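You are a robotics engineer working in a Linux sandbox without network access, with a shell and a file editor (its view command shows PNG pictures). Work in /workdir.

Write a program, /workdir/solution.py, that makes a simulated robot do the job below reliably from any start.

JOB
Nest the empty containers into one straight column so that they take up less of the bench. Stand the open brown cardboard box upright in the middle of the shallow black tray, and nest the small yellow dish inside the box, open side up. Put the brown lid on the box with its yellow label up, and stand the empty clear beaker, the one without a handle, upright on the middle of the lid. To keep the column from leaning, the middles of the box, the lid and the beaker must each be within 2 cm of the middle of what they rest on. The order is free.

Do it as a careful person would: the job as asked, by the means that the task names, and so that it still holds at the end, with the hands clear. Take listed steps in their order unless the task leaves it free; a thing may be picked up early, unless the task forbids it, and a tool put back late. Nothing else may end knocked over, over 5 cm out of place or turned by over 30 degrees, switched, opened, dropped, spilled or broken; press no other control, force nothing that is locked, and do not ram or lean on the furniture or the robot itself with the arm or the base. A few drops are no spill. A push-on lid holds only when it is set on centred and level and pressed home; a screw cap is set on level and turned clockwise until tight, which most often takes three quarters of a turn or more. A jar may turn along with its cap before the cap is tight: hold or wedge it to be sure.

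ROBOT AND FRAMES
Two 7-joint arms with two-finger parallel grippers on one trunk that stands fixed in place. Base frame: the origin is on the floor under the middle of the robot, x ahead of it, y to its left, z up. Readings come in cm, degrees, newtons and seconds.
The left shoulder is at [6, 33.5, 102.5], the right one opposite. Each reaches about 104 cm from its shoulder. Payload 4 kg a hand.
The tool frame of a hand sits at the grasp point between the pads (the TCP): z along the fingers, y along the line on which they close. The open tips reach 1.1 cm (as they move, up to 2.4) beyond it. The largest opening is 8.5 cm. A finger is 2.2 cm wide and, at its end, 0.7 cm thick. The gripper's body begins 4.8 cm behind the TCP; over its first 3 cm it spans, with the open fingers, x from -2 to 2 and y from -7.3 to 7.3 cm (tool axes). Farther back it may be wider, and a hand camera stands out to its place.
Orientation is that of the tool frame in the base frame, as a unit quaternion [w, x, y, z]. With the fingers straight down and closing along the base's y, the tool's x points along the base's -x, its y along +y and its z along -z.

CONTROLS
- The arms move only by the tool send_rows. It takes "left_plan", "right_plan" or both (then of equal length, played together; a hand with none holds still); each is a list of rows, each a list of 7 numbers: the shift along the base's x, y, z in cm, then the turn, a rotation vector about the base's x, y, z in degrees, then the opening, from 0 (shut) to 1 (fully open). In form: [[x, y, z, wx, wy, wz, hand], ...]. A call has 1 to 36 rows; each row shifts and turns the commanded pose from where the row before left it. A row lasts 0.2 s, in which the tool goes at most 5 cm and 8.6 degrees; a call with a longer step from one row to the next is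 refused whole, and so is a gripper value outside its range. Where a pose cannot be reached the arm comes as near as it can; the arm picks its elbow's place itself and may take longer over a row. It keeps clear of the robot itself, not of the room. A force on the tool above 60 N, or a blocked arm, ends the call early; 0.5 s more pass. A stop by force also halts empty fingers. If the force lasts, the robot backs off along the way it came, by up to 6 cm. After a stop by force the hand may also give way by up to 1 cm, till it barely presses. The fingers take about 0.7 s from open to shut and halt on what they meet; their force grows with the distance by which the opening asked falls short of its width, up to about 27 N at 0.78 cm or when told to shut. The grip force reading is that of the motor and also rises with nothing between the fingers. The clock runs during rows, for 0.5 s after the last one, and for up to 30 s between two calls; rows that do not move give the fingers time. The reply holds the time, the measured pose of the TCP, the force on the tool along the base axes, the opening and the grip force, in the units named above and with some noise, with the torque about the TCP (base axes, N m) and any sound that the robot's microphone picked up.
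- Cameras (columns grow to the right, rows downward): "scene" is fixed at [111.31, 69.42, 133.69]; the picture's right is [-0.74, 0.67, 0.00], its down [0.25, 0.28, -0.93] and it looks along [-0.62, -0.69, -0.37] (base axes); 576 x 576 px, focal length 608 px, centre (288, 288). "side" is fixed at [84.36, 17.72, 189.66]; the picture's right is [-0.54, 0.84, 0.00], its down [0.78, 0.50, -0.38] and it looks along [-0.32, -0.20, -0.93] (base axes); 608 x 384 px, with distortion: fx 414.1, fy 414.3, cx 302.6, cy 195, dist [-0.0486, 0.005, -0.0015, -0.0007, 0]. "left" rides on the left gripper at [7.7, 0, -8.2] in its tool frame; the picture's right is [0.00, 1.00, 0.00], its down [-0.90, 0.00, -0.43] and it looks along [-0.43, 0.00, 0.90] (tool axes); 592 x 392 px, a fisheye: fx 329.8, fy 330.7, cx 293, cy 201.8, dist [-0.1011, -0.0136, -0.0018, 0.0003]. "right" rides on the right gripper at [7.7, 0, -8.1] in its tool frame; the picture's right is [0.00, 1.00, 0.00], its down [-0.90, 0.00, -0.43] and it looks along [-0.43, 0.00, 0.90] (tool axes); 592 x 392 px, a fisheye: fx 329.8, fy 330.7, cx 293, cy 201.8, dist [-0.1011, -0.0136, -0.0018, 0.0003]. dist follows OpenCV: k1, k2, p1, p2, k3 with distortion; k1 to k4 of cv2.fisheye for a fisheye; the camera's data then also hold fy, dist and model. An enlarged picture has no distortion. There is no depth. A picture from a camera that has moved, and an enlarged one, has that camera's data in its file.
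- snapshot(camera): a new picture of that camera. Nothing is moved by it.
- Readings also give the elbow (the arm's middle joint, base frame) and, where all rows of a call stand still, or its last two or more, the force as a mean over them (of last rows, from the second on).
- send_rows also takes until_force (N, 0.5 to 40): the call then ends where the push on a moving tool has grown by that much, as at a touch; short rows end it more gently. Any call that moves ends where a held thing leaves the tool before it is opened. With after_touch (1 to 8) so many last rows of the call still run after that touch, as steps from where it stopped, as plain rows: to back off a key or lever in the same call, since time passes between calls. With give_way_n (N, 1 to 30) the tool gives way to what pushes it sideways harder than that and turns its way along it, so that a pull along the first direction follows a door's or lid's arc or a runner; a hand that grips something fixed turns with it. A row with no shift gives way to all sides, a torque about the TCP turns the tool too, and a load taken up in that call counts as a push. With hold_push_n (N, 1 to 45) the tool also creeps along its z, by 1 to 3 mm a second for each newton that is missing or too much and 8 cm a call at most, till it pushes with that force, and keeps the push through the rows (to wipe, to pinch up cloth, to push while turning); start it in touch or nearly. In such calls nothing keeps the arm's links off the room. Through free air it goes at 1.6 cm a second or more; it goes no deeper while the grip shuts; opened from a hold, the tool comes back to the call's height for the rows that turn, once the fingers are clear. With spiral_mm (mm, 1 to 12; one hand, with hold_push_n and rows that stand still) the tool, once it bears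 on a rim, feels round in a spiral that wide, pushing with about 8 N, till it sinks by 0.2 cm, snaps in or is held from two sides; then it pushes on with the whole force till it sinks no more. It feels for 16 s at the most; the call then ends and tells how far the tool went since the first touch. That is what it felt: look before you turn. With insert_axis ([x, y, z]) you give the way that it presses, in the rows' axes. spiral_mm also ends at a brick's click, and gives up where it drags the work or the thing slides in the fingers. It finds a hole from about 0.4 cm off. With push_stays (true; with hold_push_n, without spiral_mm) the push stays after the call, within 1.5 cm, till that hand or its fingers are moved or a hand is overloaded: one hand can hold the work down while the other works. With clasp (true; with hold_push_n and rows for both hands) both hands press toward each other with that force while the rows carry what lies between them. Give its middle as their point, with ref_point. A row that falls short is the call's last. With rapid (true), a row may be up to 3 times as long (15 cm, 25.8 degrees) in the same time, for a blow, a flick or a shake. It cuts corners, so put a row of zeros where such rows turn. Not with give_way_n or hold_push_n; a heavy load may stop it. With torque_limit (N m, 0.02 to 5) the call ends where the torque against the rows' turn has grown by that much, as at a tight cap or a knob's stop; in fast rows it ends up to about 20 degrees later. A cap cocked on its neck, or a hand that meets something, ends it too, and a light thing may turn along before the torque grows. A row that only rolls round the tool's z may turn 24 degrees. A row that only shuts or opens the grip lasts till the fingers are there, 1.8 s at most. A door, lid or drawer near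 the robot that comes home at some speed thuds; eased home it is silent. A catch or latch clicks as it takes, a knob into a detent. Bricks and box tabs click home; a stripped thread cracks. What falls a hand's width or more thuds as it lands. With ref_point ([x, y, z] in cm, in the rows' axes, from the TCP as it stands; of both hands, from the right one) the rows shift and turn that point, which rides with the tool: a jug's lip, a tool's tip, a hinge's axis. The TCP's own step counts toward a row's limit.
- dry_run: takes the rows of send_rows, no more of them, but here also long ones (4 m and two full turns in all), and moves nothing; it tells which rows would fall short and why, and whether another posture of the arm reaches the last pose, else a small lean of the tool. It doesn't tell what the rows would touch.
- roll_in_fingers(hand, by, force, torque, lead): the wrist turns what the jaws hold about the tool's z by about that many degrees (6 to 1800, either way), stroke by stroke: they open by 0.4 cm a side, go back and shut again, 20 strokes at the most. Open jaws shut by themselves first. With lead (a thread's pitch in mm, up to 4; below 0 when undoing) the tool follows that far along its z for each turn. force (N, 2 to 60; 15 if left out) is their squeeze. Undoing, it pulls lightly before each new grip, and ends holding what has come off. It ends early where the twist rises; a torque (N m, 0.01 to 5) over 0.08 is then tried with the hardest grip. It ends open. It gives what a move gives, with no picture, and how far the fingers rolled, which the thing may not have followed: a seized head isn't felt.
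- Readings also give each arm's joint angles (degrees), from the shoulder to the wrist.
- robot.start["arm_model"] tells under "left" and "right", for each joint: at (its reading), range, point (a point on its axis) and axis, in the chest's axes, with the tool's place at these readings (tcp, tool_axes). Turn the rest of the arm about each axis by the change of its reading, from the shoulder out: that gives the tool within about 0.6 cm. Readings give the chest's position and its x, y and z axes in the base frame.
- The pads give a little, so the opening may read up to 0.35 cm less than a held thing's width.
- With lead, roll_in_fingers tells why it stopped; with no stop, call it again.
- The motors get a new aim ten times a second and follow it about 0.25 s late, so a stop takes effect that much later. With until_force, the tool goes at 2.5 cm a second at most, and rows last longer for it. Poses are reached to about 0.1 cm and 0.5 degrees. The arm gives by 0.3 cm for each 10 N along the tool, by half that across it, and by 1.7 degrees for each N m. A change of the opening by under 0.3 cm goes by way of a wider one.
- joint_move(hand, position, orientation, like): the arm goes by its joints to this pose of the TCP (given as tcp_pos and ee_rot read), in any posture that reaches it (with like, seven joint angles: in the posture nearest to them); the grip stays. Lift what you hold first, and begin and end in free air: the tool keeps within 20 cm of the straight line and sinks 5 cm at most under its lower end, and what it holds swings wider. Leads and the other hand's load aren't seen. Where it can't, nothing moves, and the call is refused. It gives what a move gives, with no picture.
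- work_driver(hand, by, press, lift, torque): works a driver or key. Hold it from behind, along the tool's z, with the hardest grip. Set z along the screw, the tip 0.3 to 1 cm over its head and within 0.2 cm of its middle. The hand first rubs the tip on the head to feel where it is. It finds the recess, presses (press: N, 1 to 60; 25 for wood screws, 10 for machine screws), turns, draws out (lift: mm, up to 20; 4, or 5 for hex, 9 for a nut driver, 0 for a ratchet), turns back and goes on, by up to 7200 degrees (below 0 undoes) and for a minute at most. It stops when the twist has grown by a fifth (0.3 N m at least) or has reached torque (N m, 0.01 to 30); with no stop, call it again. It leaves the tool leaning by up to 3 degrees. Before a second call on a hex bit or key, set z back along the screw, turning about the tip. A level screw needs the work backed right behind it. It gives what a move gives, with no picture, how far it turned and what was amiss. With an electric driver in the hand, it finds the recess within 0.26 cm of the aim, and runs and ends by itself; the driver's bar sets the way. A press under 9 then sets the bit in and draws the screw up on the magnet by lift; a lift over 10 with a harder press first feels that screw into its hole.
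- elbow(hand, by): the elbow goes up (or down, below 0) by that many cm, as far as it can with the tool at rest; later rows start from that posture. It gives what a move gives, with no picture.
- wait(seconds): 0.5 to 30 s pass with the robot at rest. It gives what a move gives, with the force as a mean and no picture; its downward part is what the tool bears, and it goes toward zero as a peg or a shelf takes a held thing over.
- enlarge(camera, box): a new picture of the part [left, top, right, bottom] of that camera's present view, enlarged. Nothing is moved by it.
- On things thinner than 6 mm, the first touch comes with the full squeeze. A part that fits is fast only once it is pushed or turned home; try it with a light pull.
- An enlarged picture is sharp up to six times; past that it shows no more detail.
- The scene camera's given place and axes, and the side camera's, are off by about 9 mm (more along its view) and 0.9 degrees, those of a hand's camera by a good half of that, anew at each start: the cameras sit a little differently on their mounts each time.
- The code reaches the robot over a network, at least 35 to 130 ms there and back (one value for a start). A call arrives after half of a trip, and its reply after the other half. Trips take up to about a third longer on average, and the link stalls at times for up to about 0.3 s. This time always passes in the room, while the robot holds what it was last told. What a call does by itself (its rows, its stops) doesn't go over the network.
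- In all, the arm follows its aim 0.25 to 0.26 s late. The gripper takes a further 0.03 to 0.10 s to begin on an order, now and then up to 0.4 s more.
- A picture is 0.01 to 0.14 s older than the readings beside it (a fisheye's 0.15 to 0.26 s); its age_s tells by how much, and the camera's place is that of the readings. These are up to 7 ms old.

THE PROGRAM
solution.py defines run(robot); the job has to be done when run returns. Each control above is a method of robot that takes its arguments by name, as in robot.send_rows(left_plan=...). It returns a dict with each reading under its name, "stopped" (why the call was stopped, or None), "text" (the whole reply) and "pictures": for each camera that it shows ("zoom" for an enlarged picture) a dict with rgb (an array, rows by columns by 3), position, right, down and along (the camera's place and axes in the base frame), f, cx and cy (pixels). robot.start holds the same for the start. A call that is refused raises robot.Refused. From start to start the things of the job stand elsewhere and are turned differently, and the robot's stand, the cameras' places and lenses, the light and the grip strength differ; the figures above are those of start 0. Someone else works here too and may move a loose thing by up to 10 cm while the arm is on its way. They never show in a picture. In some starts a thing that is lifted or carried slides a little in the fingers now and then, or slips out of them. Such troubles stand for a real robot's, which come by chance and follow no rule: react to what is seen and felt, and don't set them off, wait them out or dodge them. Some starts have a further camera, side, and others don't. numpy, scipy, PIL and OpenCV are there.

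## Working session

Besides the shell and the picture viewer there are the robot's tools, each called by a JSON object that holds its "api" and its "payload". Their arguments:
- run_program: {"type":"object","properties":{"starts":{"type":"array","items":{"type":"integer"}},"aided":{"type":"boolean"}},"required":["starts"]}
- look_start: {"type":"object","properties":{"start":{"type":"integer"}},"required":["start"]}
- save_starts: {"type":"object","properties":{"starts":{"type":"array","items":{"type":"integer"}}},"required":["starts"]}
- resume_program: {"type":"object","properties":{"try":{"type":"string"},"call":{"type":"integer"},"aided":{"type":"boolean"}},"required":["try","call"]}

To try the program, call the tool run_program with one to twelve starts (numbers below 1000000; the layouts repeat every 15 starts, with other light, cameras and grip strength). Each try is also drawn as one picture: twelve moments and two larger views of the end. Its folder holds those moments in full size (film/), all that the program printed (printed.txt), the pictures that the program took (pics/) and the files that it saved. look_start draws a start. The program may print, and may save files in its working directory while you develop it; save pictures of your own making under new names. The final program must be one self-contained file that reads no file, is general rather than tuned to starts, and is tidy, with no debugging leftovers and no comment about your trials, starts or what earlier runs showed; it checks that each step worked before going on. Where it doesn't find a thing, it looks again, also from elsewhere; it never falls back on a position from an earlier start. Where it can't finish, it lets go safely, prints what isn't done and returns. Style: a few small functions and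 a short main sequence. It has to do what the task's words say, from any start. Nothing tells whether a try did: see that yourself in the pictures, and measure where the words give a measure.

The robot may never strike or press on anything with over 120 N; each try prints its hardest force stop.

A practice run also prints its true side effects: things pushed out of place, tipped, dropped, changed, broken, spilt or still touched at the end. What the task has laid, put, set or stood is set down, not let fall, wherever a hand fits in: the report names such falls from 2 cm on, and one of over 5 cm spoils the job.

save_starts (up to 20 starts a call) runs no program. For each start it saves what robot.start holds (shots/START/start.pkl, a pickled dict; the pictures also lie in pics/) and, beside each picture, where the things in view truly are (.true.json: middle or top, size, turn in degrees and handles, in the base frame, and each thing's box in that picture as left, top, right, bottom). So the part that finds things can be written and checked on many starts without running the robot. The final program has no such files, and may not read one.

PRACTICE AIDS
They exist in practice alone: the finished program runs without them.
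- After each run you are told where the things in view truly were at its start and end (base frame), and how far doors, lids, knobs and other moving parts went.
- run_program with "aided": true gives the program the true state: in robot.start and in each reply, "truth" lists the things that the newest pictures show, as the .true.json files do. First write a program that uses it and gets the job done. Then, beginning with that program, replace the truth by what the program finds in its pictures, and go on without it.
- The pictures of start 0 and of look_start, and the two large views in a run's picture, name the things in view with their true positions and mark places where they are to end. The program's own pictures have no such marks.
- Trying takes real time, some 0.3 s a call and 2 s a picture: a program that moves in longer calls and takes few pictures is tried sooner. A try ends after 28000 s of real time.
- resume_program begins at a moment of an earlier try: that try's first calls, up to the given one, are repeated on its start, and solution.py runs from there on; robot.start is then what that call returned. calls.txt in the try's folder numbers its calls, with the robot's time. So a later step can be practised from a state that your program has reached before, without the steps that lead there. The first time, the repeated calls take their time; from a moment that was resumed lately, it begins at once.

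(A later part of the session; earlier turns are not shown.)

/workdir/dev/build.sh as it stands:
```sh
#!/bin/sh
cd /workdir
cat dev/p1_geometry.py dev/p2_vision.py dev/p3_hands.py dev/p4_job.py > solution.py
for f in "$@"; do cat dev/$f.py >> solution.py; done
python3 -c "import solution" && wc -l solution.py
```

```bash
cd /workdir && cat dev/p4_job.py; cat dev/p9_debug.py; cat dev/p9_drop.py
```

```text
# ---------------------------------------------------------------- the bench

class Bench:
    """Where the things are, and how the hands get about among them and look at them.

    unsure names the things whose place is in doubt, fresh those seen from close by since the last grip.
    """

    def __init__(self, robot):
        self.hands = [Hand(robot, "left"), Hand(robot, "right")]
        self.busy = None
        self.height, self.free_spots = BENCH_GUESS, []
        self.things, self.unsure, self.fresh = {}, set(SHAPES), set()

    def seat(self, name):
        """The pose that a thing has in the column."""
        base, height, _ = COLUMN[name]
        return self.things[base] @ frame((0, 0, height))

    def placed(self, name):
        base, _, tolerance = COLUMN[name]
        if name in self.unsure or base not in self.things:
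            return False
        offset = inv(self.seat(name)) @ self.things[name]
        return norm(offset[:2, 3]) < tolerance and abs(offset[2, 3]) < 0.35 and tilt_of(self.things[name]) < 5

    def clearance(self, points, apart_from):
        return min([gap(name, pose, points) for name, pose in self.things.items() if name not in apart_from], default=9)

    def rise(self, points, margin, load=None):
        """How far points must go up to clear the bench and the things by a margin."""
        rises = [0, self.height + margin - points[:, 2].min()]
        for name, pose in self.things.items():
            beside, above = outside(name, pose, points)
            if name != load and beside.min() < margin:
                rises.append(margin - above[beside < margin].min())
        return max(rises)

    def route(self, hand, goals):
        """The way through the goals, raised where it would come near a thing, and what it costs."""
        poses, points = hand.steps(goals, 2.0, 10.0, eased=False), hand.points()
        way = np.cumsum([0, *(apart(a, b) + norm(rotation_between(a, b)) / 6 for a, b in zip(poses, poses[1:]))])
        margins = np.minimum(0.5 + 0.35 * np.minimum(way, way[-1] - way), 1.8 if hand.load else 3.5)
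        rises = np.array([self.rise(apply(pose, points), margin, hand.load) for pose, margin in zip(poses, margins)])
        rises = (rises - 0.7 * abs(way[:, None] - way)).max(1)
        poses = [shifted(pose, z=rise) for pose, rise in zip(poses, rises)]
        out_of_reach = max(0, -min(map(hand.spare_reach, poses)))
        return [*poses, goals[-1]], way[-1] + 12 * rises.max() + 40 * out_of_reach, rises.max() > 3.5 or out_of_reach

    def travel(self, hand, goal):
        """Go to a pose clear of all things: round them rather than high over them, and within reach."""
        if self.busy is not hand:
            self.park()
        self.busy = hand
        poses, cost, awkward = self.route(hand, [goal])
        middle = (coordinates(hand.aim) + coordinates(goal)) / 2
        for x, y in itertools.product((-12, -6, 0, 6), (-12, -6, 0, 6, 12)) if awkward else []:
            detour, detour_cost, _ = self.route(hand, [shifted(hand_frame(*middle), x, y), goal])
            if detour_cost < cost:
                poses, cost = detour, detour_cost
        hand.move(*poses, step=2.5 if hand.load else 4.5)

    def park(self):
        """Take the hand that is at work out of the way."""
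        hand, (x, y, height, heading, lean) = self.busy, SURVEY[-1]
        if hand is None:
            return
        hand.opening = FULL_OPENING
        self.travel(hand, hand_frame(x, hand.side * y, self.height + height, heading, lean))
        if abs(hand.joints[0]) > 90:
            hand.unwind(hand.aim)
        self.busy = None

    def look_from(self, hand, pose):
        """A picture from this pose, or from as near to it as the arm can safely get."""
        hand.opening = FULL_OPENING
        pose = shifted(pose, z=self.rise(apply(pose, hand.points()), 3.5))
        for _ in range(25):
            if hand.spare_reach(pose) < 0.5:
                pose = shifted(pose, *frame(yaw=hand.bearing(pose))[:2, 0] * -1)
        self.travel(hand, shifted(pose, z=self.rise(apply(pose, hand.points()), 3.5)))
        return hand.look()

    def sweep(self, hand, spread):
        """Pictures of the hand's half of the bench; with spread, from farther out and higher up."""
        return [self.look_from(hand, hand_frame(x + 4 * spread, hand.side * y * (1 + 0.15 * spread),
                                                self.height + height + 2 * spread, hand.side * heading, lean))
                for x, y, height, heading, lean in SURVEY]

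    def calibrate(self, hand):
        """Learn the camera's mounting, the bench's colour and its height; returns the pictures used."""
        views = []
        for spread in range(3):
            views += self.sweep(hand, spread)
            hand.bench_colour = bench_colour_in(views)
            for view in views:
                view.split_tones(hand.bench_colour)
            found = calibration(views, (*AREA[:2], *sorted((-15 * hand.side, 60 * hand.side))), self.height)
            if found:
                hand.mount, self.height = found
                return views
        raise Trouble(f"the {hand.name} camera's views of the bench do not agree")

    def survey(self):
        """Calibrate both cameras and find the things and the bare places on the bench."""
        for hand in self.hands:
            x, y, height, heading, lean = SURVEY[0]
            hand.unwind(hand_frame(x, hand.side * (y + 10), self.height + height, hand.side * heading, lean))
        views = [view for hand in self.hands for view in self.calibrate(hand)]
        for name in SHAPES:
            self.find(views, name, AREA)
        grid = ground(AREA, self.height, 1.0)
        bare = cv2.blur(top_view(views, [view.bare.astype(np.float32) for view in views], grid), (3, 3))
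        roomy = cv2.erode((bare > 0.45).astype(np.uint8), cv2.getStructuringElement(cv2.MORPH_ELLIPSE, (15, 15)), borderValue=0)
        self.free_spots = [frame(spot) for spot in grid[::3, ::3][roomy[::3, ::3] > 0]]

    def find(self, views, name, area):
        """Search the views for a thing and note its pose; returns whether it was found."""
        known = [self.things[name]] if name in self.things else []
        pose = best_fit(views, name, itertools.chain(known, guesses(views, name, area, self.height)), self.things, self.height)
        if pose is None:
            return False
        if tilt_of(pose) < 1:
            seated = name in COLUMN and COLUMN[name][0] in self.things and apart(pose, self.seat(name)) < 2.5
            drop = pose[2, 3] - (self.seat(name)[2, 3] if seated else self.height)
            if abs(drop) < 0.35:
                pose = fit(views, name, shifted(pose, z=-drop), self.things, STANDING)
        self.things[name] = turned_to_spout(views, pose) if name == "beaker" else pose
        self.unsure.discard(name)
        return True

    def closed(self):
        """Whether the lid lies where only the box in the tray can hold it up."""
        if len(self.things) < len(SHAPES):
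            return False
        offset = inv(self.things["tray"] @ frame((0, 0, COLUMN["box"][1] + COLUMN["lid"][1]))) @ self.things["lid"]
        return norm(offset[:2, 3]) < 2.5 and abs(offset[2, 3]) < 0.35 and tilt_of(offset) < 4.5

    def cover(self, name):
        """The topmost thing that lies over this one and keeps it from being seen and gripped, or None."""
        pose = self.things.get(name)
        for other in ("beaker", "lid") if pose is not None and name != "tray" else ():
            if other in self.things and apart(self.things[other], pose) < 6 and self.things[other][2, 3] > pose[2, 3] + 0.5:
                return other
        return None

    def close_look(self, name, height):
        """Look at a thing's last known place from two sides, update what lies there and check on the rest."""
        place = self.things[name]
        hand = max(self.hands, key=lambda hand: hand.side * place[1, 3] + 16 * (hand is self.busy))
        above, aside = frame(place[:3, 3], hand.bearing(place)), 10 if name == "beaker" else 7
        poses = [above @ hand_frame(-6.5, side * aside, SHAPES[name].size[2] + height, 0, 25) for side in (1, -1)]
        views = [self.look_from(hand, pose) for pose in sorted(poses, key=lambda pose: apart(pose, hand.aim))]
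        area = np.repeat(place[:2, 3], 2) + (-22, 22, -22, 22)
        for other, pose in list(self.things.items()):
            if other == name or other in ("box", "dish") and self.cover(other):
                continue
            if apart(pose, place) < 6:
                self.find(views, other, area)
            elif other not in self.fresh and len(outline(views[-1], other, pose, self.things)[0]) > 20:
                with suppress(Trouble):
                    self.confirm(views[-1], other, 1.0)
        found = self.find(views, name, area)
        if "lid" not in self.unsure and self.closed():
            shift = (self.things["lid"] - self.things["box"])[:2, 3]
            self.things.update({inner: shifted(self.things[inner], *shift) for inner in ("box", "dish")})
            self.unsure -= {"box", "dish"}
        return found and apart(self.things[name], place) < 4

    def locate(self, name):
        """Make sure where a thing is: from close by, then from higher up, then from all over the bench."""
        self.unsure.add(name)
        for spread in range(3):
            if name in self.things and any(self.close_look(name, height) for height in (9, 10, 15)):
                return self.fresh.add(name)
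            self.find([view for hand in self.hands for view in self.sweep(hand, spread)], name, AREA)
        self.unsure.add(name)
        raise Stuck(f"the {name} is not to be seen")

    def confirm(self, view, name, tolerance):
        """Check in one picture that a thing still stands where it did; returns its refined pose."""
        before = self.things[name]
        pose = fit([view], name, before, self.things, STANDING, (0.7, 0.5, 0.3, 0.2))
        shift = norm(apply(pose, thing_points(name)) - apply(before, thing_points(name)), axis=1).max()
        if shift > tolerance or agreement([view], name, pose, self.things) < 0.45:
            self.unsure.add(name)
            raise Trouble(f"the {name} is not where it was")
        return pose


# ---------------------------------------------------------------- the steps

def goals_in_column(bench, name):
    """The poses that would do for a thing in the column; the dish leaves room for a finger at one end."""
    places = (0.8, -0.8) if name == "dish" else (0,)
    yaws = range(0, 360, 20 if name == "beaker" else 180)
    return [bench.seat(name) @ frame((place, 0, 0), yaw) for place in places for yaw in yaws]


def goals_aside(bench, name):
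    """Poses on the nearest bare places of the bench, well away from the other things."""
    others = [pose for other, pose in bench.things.items() if other != name]
    spots = sorted(bench.free_spots, key=lambda spot: apart(spot, bench.things[name])
                   + 10 * max(0, 16 - min((apart(spot, pose) for pose in others), default=16)))
    return [spot @ frame(yaw=yaw) for spot in spots[:5] for yaw in range(0, 360, 90)]


def merit(bench, hand, name, pose, opening):
    """How good a tool pose is for gripping a thing or letting it go; minus infinity if it will not do."""
    reach = min(hand.spare_reach(pose), hand.spare_reach(shifted(pose, z=overlap(name) + 3)))
    if reach < 0 or hand.side * pose[1, 3] < -16:
        return -np.inf
    points = apply(pose, hand_points(opening))
    room = bench.clearance(points, [name])
    if room < 0.15 or points[:, 2].min() < bench.height + 0.1:
        return -np.inf
    return min(reach, 4) + 3 * min(room, 0.5) + min(room, 2.5) - 0.01 * abs(yaw_of(pose)) + 0.02 * hand.side * pose[1, 3]


def best_goal(bench, hand, name, goals, hold):
    """The merit of the goal where the hand can best let go, and that goal."""
    return max(((merit(bench, hand, name, goal @ inv(hold), release_opening(GRIPS[name].width)), goal) for goal in goals),
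               key=lambda option: option[0], default=(-np.inf, None))


def release_opening(width):
    return FULL_OPENING if width > 4 else width + 0.5


def plan(bench, name, goals):
    """The best hand, grasp and goal for moving a thing, or None."""
    best, best_merit = None, -np.inf
    for hand, (grasp, drawback) in itertools.product(bench.hands, grasps(name)):
        total = merit(bench, hand, name, bench.things[name] @ grasp, GRIPS[name].opening) - drawback
        if total > -np.inf:
            at_goal, goal = best_goal(bench, hand, name, goals, inv(grasp))
            if total + at_goal > best_merit:
                best, best_merit = (hand, grasp, goal), total + at_goal
    return best


def pick(bench, hand, name, grasp):
    """Grip a thing, checking on the way down that it has not been moved, and lift it."""
    def tool(height):
        return bench.things[name] @ frame((0, 0, height)) @ grasp

    hand.opening = GRIPS[name].opening
    bench.travel(hand, tool(overlap(name) + 1.8))
    bench.things[name] = bench.confirm(hand.look(), name, 0.6)
    hand.move(tool(overlap(name) + 0.8))
    bench.unsure.add(name)
    if hand.move(tool(0), step=0.4, touch=3) and norm((hand.pose - tool(0))[:3, 3]) > 0.4:
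        raise Trouble(f"the fingers met something on the way to the {name}")
    bench.things[name] = bench.confirm(hand.look(), name, 0.6)
    bench.fresh.clear()
    hand.squeeze(name)
    hand.load, hand.hold = name, inv(hand.pose) @ bench.things[name]
    hand.move(shifted(hand.aim, z=max(2.5, overlap(name) + 0.8)))


def check_hold(bench, hand):
    """Look at the load, which can slide and swivel between the pads, and note how it sits; returns the picture."""
    view = hand.look()
    hand.check_load()
    pose = best = hand.pose @ hand.hold
    best_share, slack = -1, (0.5, 0.5, 0.5, *(0.5 + 4 * abs(hand.hold[1, :3])))
    for slide in (0, 1, 2):
        fitted = fit([view], hand.load, shifted(pose, z=-slide), {}, slack)
        share = agreement([view], hand.load, fitted, {})
        if share > best_share + 0.1:
            best, best_share = fitted, share
    if best_share > 0.4:
        hand.hold = inv(hand.pose) @ best
    bench.things[hand.load] = hand.pose @ hand.hold
    return view


def release(bench, hand):
    """Open the fingers just enough and draw them up clear."""
    if hand.load:
        bench.things[hand.load] = hand.pose @ hand.hold
    hand.load = None
    hand.grip(max(hand.opening, release_opening(hand.width)))
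    hand.move(shifted(hand.aim, z=np.clip(bench.rise(apply(hand.aim, hand.points()), 1.5), 2, 8)), step=2)


def put(bench, hand, goal):
    """Carry the load to a pose, set it down there by feel and let go."""
    name, in_column = hand.load, apart(goal, bench.things["tray"]) < 4
    above = shifted(goal, z=bench.rise(apply(goal, thing_points(name)), 1.5, name))
    bench.travel(hand, above @ inv(hand.hold))
    view = check_hold(bench, hand)
    if in_column:
        bench.confirm(view, "lid" if name == "beaker" else "tray", 0.7)
        bench.unsure.add(COLUMN[name][0])
    if in_column and name == "lid":
        first, *rest = [pose @ inv(hand.hold) for pose in lid_path(goal, hand)]
        hand.move(first, step=1, turn=3)
        touched = hand.move(*rest, step=0.15, turn=0.8, touch=3)
    else:
        touched = hand.move(shifted(above, z=-0.5) @ inv(hand.hold), step=1, turn=3)
    touched = touched or hand.move(shifted(goal, z=-1.8) @ inv(hand.hold), step=0.2, touch=5 if name == "lid" else 2.5)
    highest = goal[2, 3] + (0.55 if name == "lid" else 1.2) if in_column else np.inf
    if (hand.pose @ hand.hold)[2, 3] > highest:
        check_hold(bench, hand)
    if not touched or (hand.pose @ hand.hold)[2, 3] > highest:
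        hand.move(shifted(hand.aim, z=(above - hand.pose @ hand.hold)[2, 3] + 1), step=1)
        raise Trouble(f"the {name} did not come to rest at the right height")
    if in_column:
        bench.unsure.discard(COLUMN[name][0])
    release(bench, hand)


def transfer(bench, name, goals):
    """Move a thing to one of the goals; returns False if no grasp will do."""
    choice = plan(bench, name, goals)
    if choice:
        hand, grasp, goal = choice
        pick(bench, hand, name, grasp)
        put(bench, hand, goal)
    return bool(choice)


def let_go(bench):
    """After trouble: set down what is still held, on a bare place if possible, and draw the hand clear."""
    hand = bench.busy
    if hand is None:
        return
    if hand.load:
        bench.unsure |= {name for name, pose in bench.things.items() if apart(pose, hand.pose) < 12}
    with suppress(Trouble):
        if hand.load:
            check_hold(bench, hand)
            goal = best_goal(bench, hand, hand.load, goals_aside(bench, hand.load), hand.hold)[1]
            if goal is not None:
                return put(bench, hand, goal)
    with suppress(Trouble):
        if hand.load and hand.grips(hand.load):
            hand.move(shifted(hand.aim, z=bench.height - 1 - (hand.pose @ hand.hold)[2, 3]), step=0.3, touch=2.5)
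    with suppress(Trouble):
        release(bench, hand)


def advance(bench):
    """Take one step: look at what is in doubt, or move the lowest missing thing or what is in its way."""
    for name in (*reversed(COLUMN), "tray"):
        if name in bench.unsure and not bench.cover(name):
            return bench.locate(name)
    wanted = next(name for name in COLUMN if not bench.placed(name))
    later = [other for other in list(COLUMN)[list(COLUMN).index(wanted) + 1:]
             if apart(bench.things[other], bench.things[wanted]) < 14]
    choices = [(wanted, goals_in_column), (wanted, goals_aside), *((other, goals_aside) for other in later)]
    for name, goals in [(bench.cover(wanted), goals_aside)] if bench.cover(wanted) else choices:
        if name not in bench.fresh:
            return bench.locate(name)
        if transfer(bench, name, goals(bench, name)):
            return
    raise Stuck(f"there is no way to grip the {wanted}")


def run(robot):
    bench = Bench(robot)
    try:
        bench.survey()
        for _ in range(70):
            if all(map(bench.placed, COLUMN)):
                break
            try:
                advance(bench)
            except Trouble as trouble:
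                print(f"Trying again: {trouble}")
                let_go(bench)
    except (Trouble, Stuck, robot.Refused) as trouble:
        print(f"Giving up: {trouble}")
        let_go(bench)
    with suppress(Trouble, robot.Refused):
        bench.park()
    missing = [f"the {name} is not known to be in its place" for name in COLUMN if not bench.placed(name)]
    print("Not done: " + "; ".join(missing) if missing else "The column stands.")


# ================================================================ development wrapper
import pickle, time, traceback
np.set_printoptions(suppress=True, linewidth=200, precision=2)
NAMES = {'antistatic tray': 'tray', 'repair job box': 'box', 'scrap dish': 'dish', 'job box lid': 'lid', 'lab beaker': 'beaker'}
LOG, TRUTH, STATE, NOTES = [], {}, dict(clock=0, tag='survey'), []
OUT = []
def say(*a): OUT.append(f"t{STATE['clock']:.0f} " + ' '.join(map(str, a)))
_print = print
def print(*a): say('PRINT', *a)
def note(*a): say(*a); NOTES.append(f"t{STATE['clock']:.0f} " + ' '.join(map(str, a))[:90])
def terr(name, P):
    if name not in TRUTH: return np.r_[P[:3, 3], yaw_of(P), tilt_of(P)]
    c, yaw, tilt = TRUTH[name]; a = (yaw_of(P) - yaw + 90) % 180 - 90
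    return np.r_[apply(P, (0, 0, SHAPES[name].size[2] / 2)) - c, a, tilt_of(P), tilt]
class Proxy:
    def __init__(s, r): s._r = r; s.start = r.start; s.Refused = r.Refused
    def __getattr__(s, k):
        f = getattr(s._r, k)
        def call(**kw):
            rep = f(**kw); STATE['clock'] = rep.get('clock', STATE['clock'])
            if k == 'snapshot' and kw['camera'] != 'scene':
                STATE['pic'] = {a: b for a, b in rep['pictures'][kw['camera']].items() if a != 'rgb'}; STATE['truth'] = rep.get('truth', [])
                for t in STATE['truth']:
                    if 'centre' in t and t['name'] in NAMES: TRUTH[NAMES[t['name']]] = (np.array(t['centre']), t['yaw'], t['tilt'])
            if rep.get('stopped'): say('   stop:', rep['stopped'].split(';')[0].replace('the force on the tool changed by as much as was asked', 'touch')[:130])
            for l in rep.get('text', '').split('\n'):
                if 'sound' in l: note('   ', l[:120])
            return rep
        return call
def wrapm(cls, name):
    def deco(g):
        old = getattr(cls, name) if cls else globals()[name]
        new = lambda *a, **k: g(old, *a, **k)
        setattr(cls, name, new) if cls else globals().__setitem__(name, new)
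    return deco
@wrapm(Hand, 'look')
def _(old, h):
    aim = h.aim; v = old(h); b = STATE['bench']
    LOG.append(dict(tag=STATE['tag'], hand=h.name, pose=h.pose.copy(), aim=aim, width=h.width, clock=STATE['clock'], truth=STATE['truth'], pic=STATE['pic'],
                    things=dict(b.things), mount=h.mount, colour=h.bench_colour, load=h.load, hold=h.hold, bench=b.height, joints=h.joints))
    e = norm((h.pose - aim)[:3, 3]); a = norm(rotation_between(h.pose, aim))
    if e > 0.4 or a > 1: say(f'   off aim #{len(LOG) - 1}', (h.pose - aim)[:3, 3], round(a, 1), h.joints)
    return v
@wrapm(Bench, 'calibrate')
def _(old, b, h):
    t = time.process_time(); r = old(b, h); say('calibrated', h.name, len(r), h.mount[:3, 3], round(b.height, 2), h.bench_colour, round(time.process_time() - t), 's'); return r
@wrapm(Bench, 'survey')
def _(old, b):
    STATE['bench'] = b; old(b); say('free spots', len(b.free_spots))
@wrapm(Bench, 'find')
def _(old, b, views, name, area):
    before = b.things.get(name); r = old(b, views, name, area)
    if not r: say(f'  find #{len(LOG) - 1}', name, 'NOT FOUND')
    else: say(f'  find #{len(LOG) - 1}', name, terr(name, b.things[name]), 'agr %.2f' % agreement(views, name, b.things[name], b.things), 'MOVED %.1f' % apart(before, b.things[name]) if before is not None and apart(before, b.things[name]) > 0.6 else '')
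    return r
@wrapm(Bench, 'locate')
def _(old, b, name): STATE['tag'] = 'locate ' + name; STATE['seq'] = STATE.get('seq', '') + name[:2] + ' '; return old(b, name)
@wrapm(Bench, 'confirm')
def _(old, b, view, name, tol):
    P = fit([view], name, b.things[name], b.things, STANDING, (0.7, 0.5, 0.3, 0.2))
    say(f'  confirm #{len(LOG) - 1}', name, terr(name, P), 'agr %.2f' % agreement([view], name, P, b.things), len(outline(view, name, P, b.things)[0]), 'shift %.2f' % apart(P, b.things[name]))
    return old(b, view, name, tol)
@wrapm(Bench, 'travel')
def _(old, b, h, goal):
    if h.load: say('  travel', h.load, 'direct cost', np.round(b.route(h, [goal])[1:], 1))
    return old(b, h, goal)
@wrapm(None, 'check_hold')
def _(old, b, h):
    before = h.hold; v = old(b, h)
    say(f'  hold #{len(LOG) - 1}', h.load, 'was', terr(h.load, h.pose @ before), 'now', terr(h.load, h.pose @ h.hold), 'agr %.2f' % agreement([v], h.load, h.pose @ h.hold, {}), 'w', h.width); return v
@wrapm(None, 'pick')
def _(old, b, h, name, grasp):
    STATE['seq'] = STATE.get('seq', '') + name[:2].upper() + ' '; STATE['tag'] = 'pick ' + name; say('PICK', name, h.name, coordinates(b.things[name] @ grasp)); old(b, h, name, grasp); say('  lifted w', h.width, round(h.opening, 2), h.force)
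@wrapm(None, 'put')
def _(old, b, h, goal):
    STATE['tag'] = 'put ' + h.load; STATE['goal'] = goal; say('PUT', h.load, coordinates(goal @ inv(h.hold)))
    if apart(goal, b.things['tray']) > 4: note('aside', h.load)
    return old(b, h, goal)
@wrapm(None, 'release')
def _(old, b, h):
    if h.load and 'goal' in STATE: say('  release', h.load, 'off goal', (h.pose @ h.hold - STATE['goal'])[:3, 3], 'w', h.width)
    return old(b, h)
@wrapm(None, 'advance')
def _(old, b):
    if len(LOG) > 130: raise KeyboardInterrupt
    try: return old(b)
    except (Trouble, Stuck) as e: note(e); raise
_run = run
def run(robot):
    try: _run(Proxy(robot))
    except BaseException: NOTES.append(traceback.format_exc()[-200:]); say(traceback.format_exc())
    finally:
        pickle.dump(LOG, open('log.pkl', 'wb'))
        b = STATE['bench']; text = '\n'.join(NOTES[-16:]) + f"\nplaced {[n for n in COLUMN if b.placed(n)]} {STATE.get('seq')} pics {len(LOG)} t {STATE['clock']:.0f} cpu {time.process_time():.0f}"
        _print(text); open('log.txt', 'w').write('\n'.join(OUT) + '\n')

DROPS = {}
@wrapm(Bench, 'travel')
def _(old, b, h, goal):
    if not DROPS:
        rng = np.random.default_rng(int(sum(b.hands[0].robot.start['left_joint angles']) * 100 + sum(b.hands[0].robot.start['pictures']['left']['rgb'].ravel()[::997].astype(int))))
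        DROPS.update({n: rng.uniform(*r) for n, r in WHICH.items()}, done=0)
    if h.load in DROPS and apart(goal @ h.hold, b.things['tray']) < 4:
        d = DROPS.pop(h.load); poses = b.route(h, [goal])[0]
        k = next(k for k, p in enumerate(poses) if apart(p @ h.hold, goal @ h.hold) < d + 1)
        h.move(*poses[:k + 1], step=2.5); keep = h.opening
        note('DROP', h.load, ((h.pose @ h.hold) - b.things['tray'])[:3, 3].round(1))
        h.grip(min(8.5, h.width + 0.7)); h.grip(keep)
        t = {NAMES[t['name']]: t for t in h.robot.snapshot(camera='scene').get('truth', []) if 'centre' in t and t['name'] in NAMES}.get(h.load)
        LOG.append(dict(LOG[-1], tag='scene'))
        note('   lies', t and (np.round(np.array(t['centre']) - b.things['tray'][:3, 3], 1), t['tilt']))
        h.check_load()
    return old(b, h, goal)
WHICH = {'box': (2, 9), 'dish': (2, 9), 'lid': (1, 9), 'beaker': (2, 9)}
```

```bash
cd /workdir && dev/build.sh p9_debug
```

```text
1121 solution.py
```

{"api": "run_program", "payload": {"starts": [30,31,32,33,34,35,37,39]}}

```text
start 30: the program ran to its end; ended at 287 s after 172 calls; force stops 0; side effects: none; picture: runs/022_start30/film.png
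truly, at the start (base frame, cm): repair job box middle [54.8, -22.4, 87.9], turned 0.0 degrees; antistatic tray top [67.0, 0.0, 86.3], turned 0.0 degrees; scrap dish middle [53.1, 25.0, 87.1], turned 57.0 degrees; repair job box top [54.8, -22.4, 86.2], turned 0.0 degrees; job box lid middle [67.0, -35.0, 86.8], turned 0.0 degrees; lab beaker middle [61.8, 42.2, 90.7], turned -17.0 degrees; antistatic tray middle [67.0, 0.0, 87.1], turned 0.0 degrees; job label middle [67.0, -35.0, 87.6], turned 0.0 degrees
truly, at the end (base frame, cm): repair job box middle [66.8, 0.1, 88.3], turned 0.0 degrees; antistatic tray top [67.0, 0.0, 86.3], turned 0.0 degrees; scrap dish middle [67.7, 0.0, 87.7], turned 0.0 degrees; repair job box top [66.8, 0.1, 86.6], turned 0.0 degrees; job box lid middle [66.8, 0.0, 89.6], turned 0.0 degrees; lab beaker middle [67.0, 0.0, 95.2], turned -20.0 degrees; fine screwdriver middle [77.1, -47.6, 86.5], turned 92.0 degrees; fine screwdriver middle [78.8, -48.0, 86.5], turned 90.0 degrees; antistatic brush middle [79.0, 52.0, 86.8], turned 0.0 degrees; fine screwdriver middle [80.5, -48.4, 86.5], turned 88.0 degrees; supply lead plug middle [83.8, 30.0, 86.3], turned -90.0 degrees; cleaning cloth middle [61.8, 66.8, 86.1]; solder reel middle [84.2, -50.5, 87.3], turned -90.0 degrees; green test board middle [88.5, -43.5, 86.5], turned -86.0 degrees; blue audio board middle [83.5, 58.2, 86.5], turned -98.0 degrees; supply lead middle [91.6, 39.9, 86.3]
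truly, parts that move: reset lever turns from 0 (shut) to 22 (open) degrees: -0 at the start, -0 to -0 on the way, -0 at the end; fan push switch slides from 0 (shut) to 3 (open) mm: -0 at the start, -0 to -0 on the way, -0 at the end; disc hub turns from 0 (shut) to 360 (open) degrees: -0 at the start, -0 to -0 on the way, -0 at the end; fan rotor turns from 0 (shut) to 360 (open) degrees: 0 at the start, 0 to 0 on the way, 0 at the end

placed ['box', 'dish', 'lid', 'beaker'] bo BO bo di DI di li LI li be BE be  pics 42 t 287 cpu 31

start 31: the program ran to its end; ended at 302 s after 182 calls; force stops 0; side effects: none; picture: runs/022_start31/film.png
truly, at the start (base frame, cm): repair job box middle [53.5, -12.6, 87.9], turned 0.0 degrees; antistatic tray top [62.0, 0.0, 86.3], turned 0.0 degrees; scrap dish middle [60.9, 32.5, 87.1], turned 3.0 degrees; repair job box top [53.5, -12.6, 86.2], turned 0.0 degrees; job box lid middle [62.0, -35.0, 86.8], turned 0.0 degrees; lab beaker middle [62.8, 42.2, 90.7], turned 24.0 degrees; job label middle [62.0, -35.0, 87.6], turned 0.0 degrees; antistatic tray middle [62.0, 0.0, 87.1], turned 0.0 degrees
truly, at the end (base frame, cm): repair job box middle [62.0, 0.0, 88.3], turned 0.0 degrees; antistatic tray top [62.0, 0.0, 86.3], turned 0.0 degrees; scrap dish middle [62.8, -0.1, 87.7], turned -180.0 degrees; repair job box top [62.0, 0.0, 86.6], turned 0.0 degrees; job box lid middle [62.0, 0.0, 89.6], turned 0.0 degrees; lab beaker middle [61.9, -0.1, 95.2], turned 14.0 degrees; fine screwdriver middle [72.1, -47.6, 86.5], turned 92.0 degrees; fine screwdriver middle [73.8, -48.0, 86.5], turned 90.0 degrees; antistatic brush middle [74.0, 52.0, 86.8], turned 0.0 degrees; fine screwdriver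 middle [75.5, -48.4, 86.5], turned 88.0 degrees; supply lead plug middle [78.8, 30.0, 86.3], turned -90.0 degrees; solder reel middle [79.2, -50.5, 87.3], turned -90.0 degrees; green test board middle [83.5, -43.5, 86.5], turned -86.0 degrees; supply lead middle [86.7, 39.9, 86.3]; cleaning cloth middle [56.9, 66.8, 86.1]; blue audio board middle [78.5, 58.2, 86.5], turned -98.0 degrees
truly, parts that move: disc hub turns from 0 (shut) to 360 (open) degrees: -0 at the start, -0 to -0 on the way, -0 at the end; fan push switch slides from 0 (shut) to 3 (open) mm: -0 at the start, -0 to -0 on the way, -0 at the end; reset lever turns from 0 (shut) to 22 (open) degrees: -0 at the start, -0 to -0 on the way, -0 at the end; fan rotor turns from 0 (shut) to 360 (open) degrees: 0 at the start, 0 to 0 on the way, 0 at the end
t98 the box is not where it was
placed ['box', 'dish', 'lid', 'beaker'] bo BO bo BO bo di DI di li LI li be BE be  pics 47 t 302 cpu 35

start 32: the program ran to its end; ended at 272 s after 165 calls; force stops 0; side effects: none; picture: runs/022_start32/film.png
truly, at the start (base frame, cm): repair job box middle [74.6, -20.3, 87.9], turned 0.0 degrees; antistatic tray top [72.0, 0.0, 86.3], turned 0.0 degrees; scrap dish middle [58.3, 27.7, 87.1], turned -89.0 degrees; repair job box top [74.6, -20.3, 86.2], turned 0.0 degrees; job box lid middle [72.0, -35.0, 86.8], turned 0.0 degrees; lab beaker middle [61.7, 39.9, 90.7], turned 16.0 degrees; antistatic tray middle [72.0, 0.0, 87.1], turned 0.0 degrees
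truly, at the end (base frame, cm): repair job box middle [71.9, 0.1, 88.3], turned 0.0 degrees; antistatic tray top [72.0, 0.0, 86.3], turned 0.0 degrees; scrap dish middle [72.8, -0.1, 87.7], turned 180.0 degrees; repair job box top [71.9, 0.1, 86.6], turned 0.0 degrees; job box lid middle [72.0, 0.0, 89.6], turned 0.0 degrees; lab beaker middle [71.8, 0.0, 95.2], turned -3.0 degrees; fine screwdriver middle [82.1, -47.6, 86.5], turned 92.0 degrees; fine screwdriver middle [83.8, -48.0, 86.5], turned 90.0 degrees; antistatic brush middle [84.0, 52.0, 86.8], turned 0.0 degrees; fine screwdriver middle [85.5, -48.4, 86.5], turned 88.0 degrees; cleaning cloth middle [66.9, 66.8, 86.1]; supply lead plug middle [88.8, 30.0, 86.3], turned -90.0 degrees; solder reel middle [89.2, -50.5, 87.3], turned -90.0 degrees; green test board middle [93.5, -43.5, 86.5], turned -86.0 degrees; blue audio board middle [88.5, 58.2, 86.5], turned -98.0 degrees; job label middle [72.0, 0.0, 90.4], turned 0.0 degrees
truly, parts that move: reset lever turns from 0 (shut) to 22 (open) degrees: -0 at the start, -0 to -0 on the way, -0 at the end; disc hub turns from 0 (shut) to 360 (open) degrees: -0 at the start, -0 to -0 on the way, -0 at the end; lens sled slides from 0 (shut) to 11 (open) mm: 0 at the start, 0 to 0 on the way, 0 at the end; fan push switch slides from 0 (shut) to 3 (open) mm: -0 at the start, -0 to -0 on the way, -0 at the end; fan rotor turns from 0 (shut) to 360 (open) degrees: 0 at the start, 0 to 0 on the way, 0 at the end

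placed ['box', 'dish', 'lid', 'beaker'] bo BO bo di DI di li LI li be BE be  pics 42 t 272 cpu 34

start 33: the program ran to its end; ended at 303 s after 182 calls; force stops 0; side effects: none; picture: runs/022_start33/film.png
truly, at the start (base frame, cm): repair job box middle [67.4, -19.8, 87.9], turned 0.0 degrees; antistatic tray top [67.0, -5.0, 86.3], turned 0.0 degrees; scrap dish middle [64.6, 16.6, 87.1], turned -4.0 degrees; repair job box top [67.4, -19.8, 86.2], turned 0.0 degrees; job box lid middle [67.0, -40.0, 86.8], turned 0.0 degrees; lab beaker middle [64.9, 40.6, 90.7], turned -11.0 degrees; job label middle [67.0, -40.0, 87.6], turned 0.0 degrees; antistatic tray middle [67.0, -5.0, 87.1], turned 0.0 degrees
truly, at the end (base frame, cm): repair job box middle [67.1, -5.0, 88.3], turned 0.0 degrees; antistatic tray top [67.0, -5.0, 86.3], turned 0.0 degrees; scrap dish middle [68.0, -5.0, 87.7], turned 1.0 degrees; repair job box top [67.1, -5.0, 86.6], turned 0.0 degrees; job box lid middle [67.1, -5.0, 89.6], turned 0.0 degrees; lab beaker middle [67.1, -5.0, 95.2], turned -33.0 degrees; antistatic brush middle [79.0, 47.0, 86.8], turned 0.0 degrees; cleaning cloth middle [61.9, 61.8, 86.1]; fine screwdriver middle [77.1, -52.6, 86.5], turned 92.0 degrees; fine screwdriver middle [78.8, -53.0, 86.5], turned 90.0 degrees; fine screwdriver middle [80.5, -53.4, 86.5], turned 88.0 degrees; supply lead plug middle [83.8, 25.0, 86.3], turned -90.0 degrees; blue audio board middle [83.5, 53.2, 86.5], turned -98.0 degrees; job label middle [67.1, -5.0, 90.4], turned 0.0 degrees; solder reel middle [84.2, -55.5, 87.3], turned -90.0 degrees; green test board middle [88.5, -48.5, 86.5], turned -86.0 degrees
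truly, parts that move: disc hub turns from 0 (shut) to 360 (open) degrees: -0 at the start, -0 to -0 on the way, -0 at the end; fan push switch slides from 0 (shut) to 3 (open) mm: -0 at the start, -0 to -0 on the way, -0 at the end; reset lever turns from 0 (shut) to 22 (open) degrees: -0 at the start, -0 to -0 on the way, -0 at the end; fan rotor turns from 0 (shut) to 360 (open) degrees: 0 at the start, 0 to 0 on the way, 0 at the end; ultrasonic bath power switch turns from -12 (shut) to 12 (open) degrees: -12 at the start, -12 to -12 on the way, -12 at the end
t138 the dish is not where it was
placed ['box', 'dish', 'lid', 'beaker'] bo BO bo di DI di DI di li LI li be BE be  pics 47 t 302 cpu 35

start 34: the program ran to its end; ended at 277 s after 182 calls; force stops 0; side effects: none; picture: runs/022_start34/film.png
truly, at the start (base frame, cm): repair job box middle [70.9, -17.8, 87.9], turned 0.0 degrees; antistatic tray top [67.0, -5.0, 86.3], turned 0.0 degrees; scrap dish middle [70.6, 24.6, 87.1], turned 92.0 degrees; repair job box top [70.9, -17.8, 86.2], turned 0.0 degrees; job box lid middle [67.0, -40.0, 86.8], turned 0.0 degrees; lab beaker middle [58.6, 32.6, 90.7], turned -89.0 degrees; antistatic tray middle [67.0, -5.0, 87.1], turned 0.0 degrees
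truly, at the end (base frame, cm): repair job box middle [66.9, -5.1, 88.3], turned 0.0 degrees; antistatic tray top [67.0, -5.0, 86.3], turned 0.0 degrees; scrap dish middle [67.8, -5.1, 87.7], turned 1.0 degrees; repair job box top [66.9, -5.1, 86.6], turned 0.0 degrees; job box lid middle [66.8, -5.1, 89.6], turned 0.0 degrees; lab beaker middle [67.1, -5.0, 95.2], turned -135.0 degrees; antistatic brush middle [79.0, 47.0, 86.8], turned 0.0 degrees; cleaning cloth middle [61.9, 61.8, 86.1]; fine screwdriver middle [77.1, -52.6, 86.5], turned 92.0 degrees; fine screwdriver middle [78.8, -53.0, 86.5], turned 90.0 degrees; fine screwdriver middle [80.5, -53.4, 86.5], turned 88.0 degrees; supply lead plug middle [83.8, 25.0, 86.3], turned -90.0 degrees; blue audio board middle [83.5, 53.2, 86.5], turned -98.0 degrees; job label middle [66.8, -5.1, 90.4], turned 0.0 degrees; solder reel middle [84.2, -55.5, 87.3], turned -90.0 degrees; green test board middle [88.5, -48.5, 86.5], turned -86.0 degrees
truly, parts that move: disc hub turns from 0 (shut) to 360 (open) degrees: -0 at the start, -0 to -0 on the way, -0 at the end; fan push switch slides from 0 (shut) to 3 (open) mm: -0 at the start, -0 to -0 on the way, -0 at the end; reset lever turns from 0 (shut) to 22 (open) degrees: -0 at the start, -0 to -0 on the way, -0 at the end; lens sled slides from 0 (shut) to 11 (open) mm: 0 at the start, 0 to 0 on the way, 0 at the end; fan rotor turns from 0 (shut) to 360 (open) degrees: 0 at the start, 0 to 0 on the way, 0 at the end
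t88 the box is not where it was
placed ['box', 'dish', 'lid', 'beaker'] bo BO bo BO bo di DI di li LI li be BE be  pics 47 t 276 cpu 28

start 35: the program ran to its end; ended at 274 s after 164 calls; force stops 0; side effects: none; picture: runs/022_start35/film.png
truly, at the start (base frame, cm): repair job box middle [67.1, -15.3, 87.9], turned 0.0 degrees; antistatic tray top [67.0, 0.0, 86.3], turned 0.0 degrees; scrap dish middle [69.0, 33.1, 87.1], turned 121.0 degrees; repair job box top [67.1, -15.3, 86.2], turned 0.0 degrees; job box lid middle [67.0, -35.0, 86.8], turned 0.0 degrees; lab beaker middle [72.5, 22.9, 90.7], turned 102.0 degrees; antistatic tray middle [67.0, 0.0, 87.1], turned 0.0 degrees; job label middle [67.0, -35.0, 87.6], turned 0.0 degrees
truly, at the end (base frame, cm): repair job box middle [67.1, 0.2, 88.3], turned 0.0 degrees; antistatic tray top [67.0, 0.0, 86.3], turned 0.0 degrees; scrap dish middle [66.2, 0.3, 87.7], turned 0.0 degrees; repair job box top [67.1, 0.2, 86.6], turned 0.0 degrees; job box lid middle [67.0, 0.2, 89.6], turned 0.0 degrees; lab beaker middle [67.2, 0.3, 95.2], turned 139.0 degrees; fine screwdriver middle [77.1, -47.6, 86.5], turned 92.0 degrees; fine screwdriver middle [78.8, -48.0, 86.5], turned 90.0 degrees; antistatic brush middle [79.0, 52.0, 86.8], turned 0.0 degrees; fine screwdriver middle [80.5, -48.4, 86.5], turned 88.0 degrees; supply lead plug middle [83.8, 30.0, 86.3], turned -90.0 degrees; cleaning cloth middle [61.8, 66.8, 86.1]; solder reel middle [84.2, -50.5, 87.3], turned -90.0 degrees; green test board middle [88.5, -43.5, 86.5], turned -86.0 degrees; blue audio board middle [83.5, 58.2, 86.5], turned -98.0 degrees; supply lead middle [91.6, 39.9, 86.3]
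truly, parts that move: fan push switch slides from 0 (shut) to 3 (open) mm: -0 at the start, -0 to -0 on the way, -0 at the end; reset lever turns from 0 (shut) to 22 (open) degrees: -0 at the start, -0 to -0 on the way, -0 at the end; disc hub turns from 0 (shut) to 360 (open) degrees: -0 at the start, -0 to -0 on the way, -0 at the end; lens sled slides from 0 (shut) to 11 (open) mm: 0 at the start, 0 to 0 on the way, 0 at the end; fan rotor turns from 0 (shut) to 360 (open) degrees: 0 at the start, 0 to 0 on the way, 0 at the end

placed ['box', 'dish', 'lid', 'beaker'] bo BO bo di DI di li LI li be BE be  pics 42 t 274 cpu 34

start 37: the program ran to its end; ended at 285 s after 164 calls; force stops 0; side effects: none; picture: runs/022_start37/film.png
truly, at the start (base frame, cm): repair job box middle [71.3, -18.3, 87.9], turned 0.0 degrees; antistatic tray top [67.0, 5.0, 86.3], turned 0.0 degrees; scrap dish middle [74.3, 34.3, 87.1], turned -8.0 degrees; repair job box top [71.3, -18.3, 86.2], turned 0.0 degrees; job box lid middle [67.0, -30.0, 86.8], turned 0.0 degrees; lab beaker middle [53.9, 30.9, 90.7], turned -43.0 degrees; antistatic tray middle [67.0, 5.0, 87.1], turned 0.0 degrees; job label middle [67.0, -30.0, 87.6], turned 0.0 degrees
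truly, at the end (base frame, cm): repair job box middle [67.0, 5.0, 88.3], turned 0.0 degrees; antistatic tray top [67.0, 5.0, 86.3], turned 0.0 degrees; scrap dish middle [66.2, 5.0, 87.7], turned 180.0 degrees; repair job box top [67.0, 5.0, 86.6], turned 0.0 degrees; job box lid middle [66.9, 5.0, 89.6], turned 0.0 degrees; lab beaker middle [66.8, 5.3, 95.2], turned -40.0 degrees; fine screwdriver middle [77.1, -42.6, 86.5], turned 92.0 degrees; fine screwdriver middle [78.8, -43.0, 86.5], turned 90.0 degrees; fine screwdriver middle [80.5, -43.4, 86.5], turned 88.0 degrees; supply lead plug middle [83.8, 35.0, 86.3], turned -90.0 degrees; solder reel middle [84.2, -45.5, 87.3], turned -90.0 degrees; antistatic brush middle [79.0, 57.0, 86.8], turned 0.0 degrees; green test board middle [88.5, -38.5, 86.5], turned -86.0 degrees; job label middle [66.9, 5.0, 90.4], turned 0.0 degrees; cleaning cloth middle [61.8, 71.8, 86.1]; antistatic tray middle [67.0, 5.0, 87.1], turned 0.0 degrees
truly, parts that move: fan push switch slides from 0 (shut) to 3 (open) mm: -0 at the start, -0 to -0 on the way, -0 at the end; reset lever turns from 0 (shut) to 22 (open) degrees: -0 at the start, -0 to -0 on the way, -0 at the end; disc hub turns from 0 (shut) to 360 (open) degrees: -0 at the start, -0 to -0 on the way, -0 at the end; lens sled slides from 0 (shut) to 11 (open) mm: 0 at the start, 0 to 0 on the way, 0 at the end; fan rotor turns from 0 (shut) to 360 (open) degrees: 0 at the start, 0 to 0 on the way, 0 at the end

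placed ['box', 'dish', 'lid', 'beaker'] bo BO bo di DI di li LI li be BE be  pics 42 t 285 cpu 28

start 39: the program ran to its end; ended at 318 s after 183 calls; force stops 0; side effects: none; picture: runs/022_start39/film.png
truly, at the start (base frame, cm): repair job box middle [69.3, -30.8, 87.9], turned 0.0 degrees; antistatic tray top [67.0, -5.0, 86.3], turned 0.0 degrees; scrap dish middle [56.2, 14.3, 87.1], turned 128.0 degrees; repair job box top [69.3, -30.8, 86.2], turned 0.0 degrees; job box lid middle [67.0, -40.0, 86.8], turned 0.0 degrees; lab beaker middle [71.7, 15.3, 90.7], turned 41.0 degrees; job label middle [67.0, -40.0, 87.6], turned 0.0 degrees; antistatic tray middle [67.0, -5.0, 87.1], turned 0.0 degrees
truly, at the end (base frame, cm): repair job box middle [66.8, -4.9, 88.3], turned 0.0 degrees; antistatic tray top [67.0, -5.0, 86.3], turned 0.0 degrees; scrap dish middle [67.6, -4.9, 87.7], turned -180.0 degrees; repair job box top [66.8, -4.9, 86.6], turned 0.0 degrees; job box lid middle [66.8, -5.0, 89.6], turned 0.0 degrees; lab beaker middle [66.8, -5.0, 95.2], turned 39.0 degrees; antistatic brush middle [79.0, 47.0, 86.8], turned 0.0 degrees; cleaning cloth middle [61.9, 61.8, 86.1]; fine screwdriver middle [77.1, -52.6, 86.5], turned 92.0 degrees; fine screwdriver middle [78.8, -53.0, 86.5], turned 90.0 degrees; fine screwdriver middle [80.5, -53.4, 86.5], turned 88.0 degrees; supply lead plug middle [83.8, 25.0, 86.3], turned -90.0 degrees; blue audio board middle [83.5, 53.2, 86.5], turned -98.0 degrees; job label middle [66.8, -5.0, 90.4], turned 0.0 degrees; solder reel middle [84.2, -55.5, 87.3], turned -90.0 degrees; green test board middle [88.5, -48.5, 86.5], turned -86.0 degrees
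truly, parts that move: disc hub turns from 0 (shut) to 360 (open) degrees: -0 at the start, -0 to -0 on the way, -0 at the end; reset lever turns from 0 (shut) to 22 (open) degrees: -0 at the start, -0 to -0 on the way, -0 at the end; fan push switch slides from 0 (shut) to 3 (open) mm: -0 at the start, -0 to -0 on the way, -0 at the end; fan rotor turns from 0 (shut) to 360 (open) degrees: 0 at the start, 0 to 0 on the way, 0 at the end
t153 the dish is not where it was
placed ['box', 'dish', 'lid', 'beaker'] bo BO bo di DI di DI di li LI li be BE be  pics 47 t 318 cpu 35
```

```bash
cd /workdir && ls runs | wc -l && grep -l "slipped" runs/*/log.txt runs/*/printed.txt 2>/dev/null | grep -v 021_ | sed 's,/[a-z]*.txt,,' | sort -u; for d in $(grep -l "slipped" runs/*/log.txt | grep -v 021_); do echo == $d; grep -n -B4 -A3 "slipped" $d | cut -c1-170 | head -14; done; ls runs | tr '\n' ' '
```

```text
52
runs/010_start9
runs/018_start2
runs/019_start14
runs/020_start21
== runs/019_start14/log.txt
30-t152   lifted w 0.27 0 32.4
31-t152 PUT dish [ 64.57   0.66  90.39 -89.56  19.82  -0.01]
32-t152   travel dish direct cost [69.4  0. ]
33-t155    stop: stopped in row 15 (left hand): the held thing left the tool
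34:t155 dish: the dish slipped out of the fingers
35:t155 PRINT Trying again: the dish slipped out of the fingers
36-t155   release dish off goal [3.79 5.03 5.47] w 0.02
37-t164   find #26 tray [ 0.02 -0.1   0.01  0.    0.    0.  ] agr 0.83 
38-t164   find #26 box [-0.01 -0.03  0.01  0.09  0.    0.  ] agr 1.00 
--
46-t185   lifted w 0.34 0 1.2
47-t185 PUT dish [ 64.57   0.67  90.34 -89.91  20.25   0.14]
48-t185   travel dish direct cost [68.2  0. ]
49-t186    stop: stopped in row 3 (left hand): the held thing left the tool
002_start0 003_start0 004_start0 005_start0 005_start5 005_start6 006_start0 006_start1 006_start5 006_start6 007_start0 007_start5 008_start0 008_start5 009_start0 009_start1 009_start5 009_start6 010_start5 010_start9 011_start12 011_start2 011_start5 012_start2 013_start2 014_start2 015_start2 016_start2 017_start2 018_start2 019_start12 019_start13 019_start14 019_start3 019_start4 019_start7 020_start21 020_start23 020_start25 020_start26 021_start0 021_start1 021_start10 021_start8 022_start30 022_start31 022_start32 022_start33 022_start34 022_start35 022_start37 022_start39 
```

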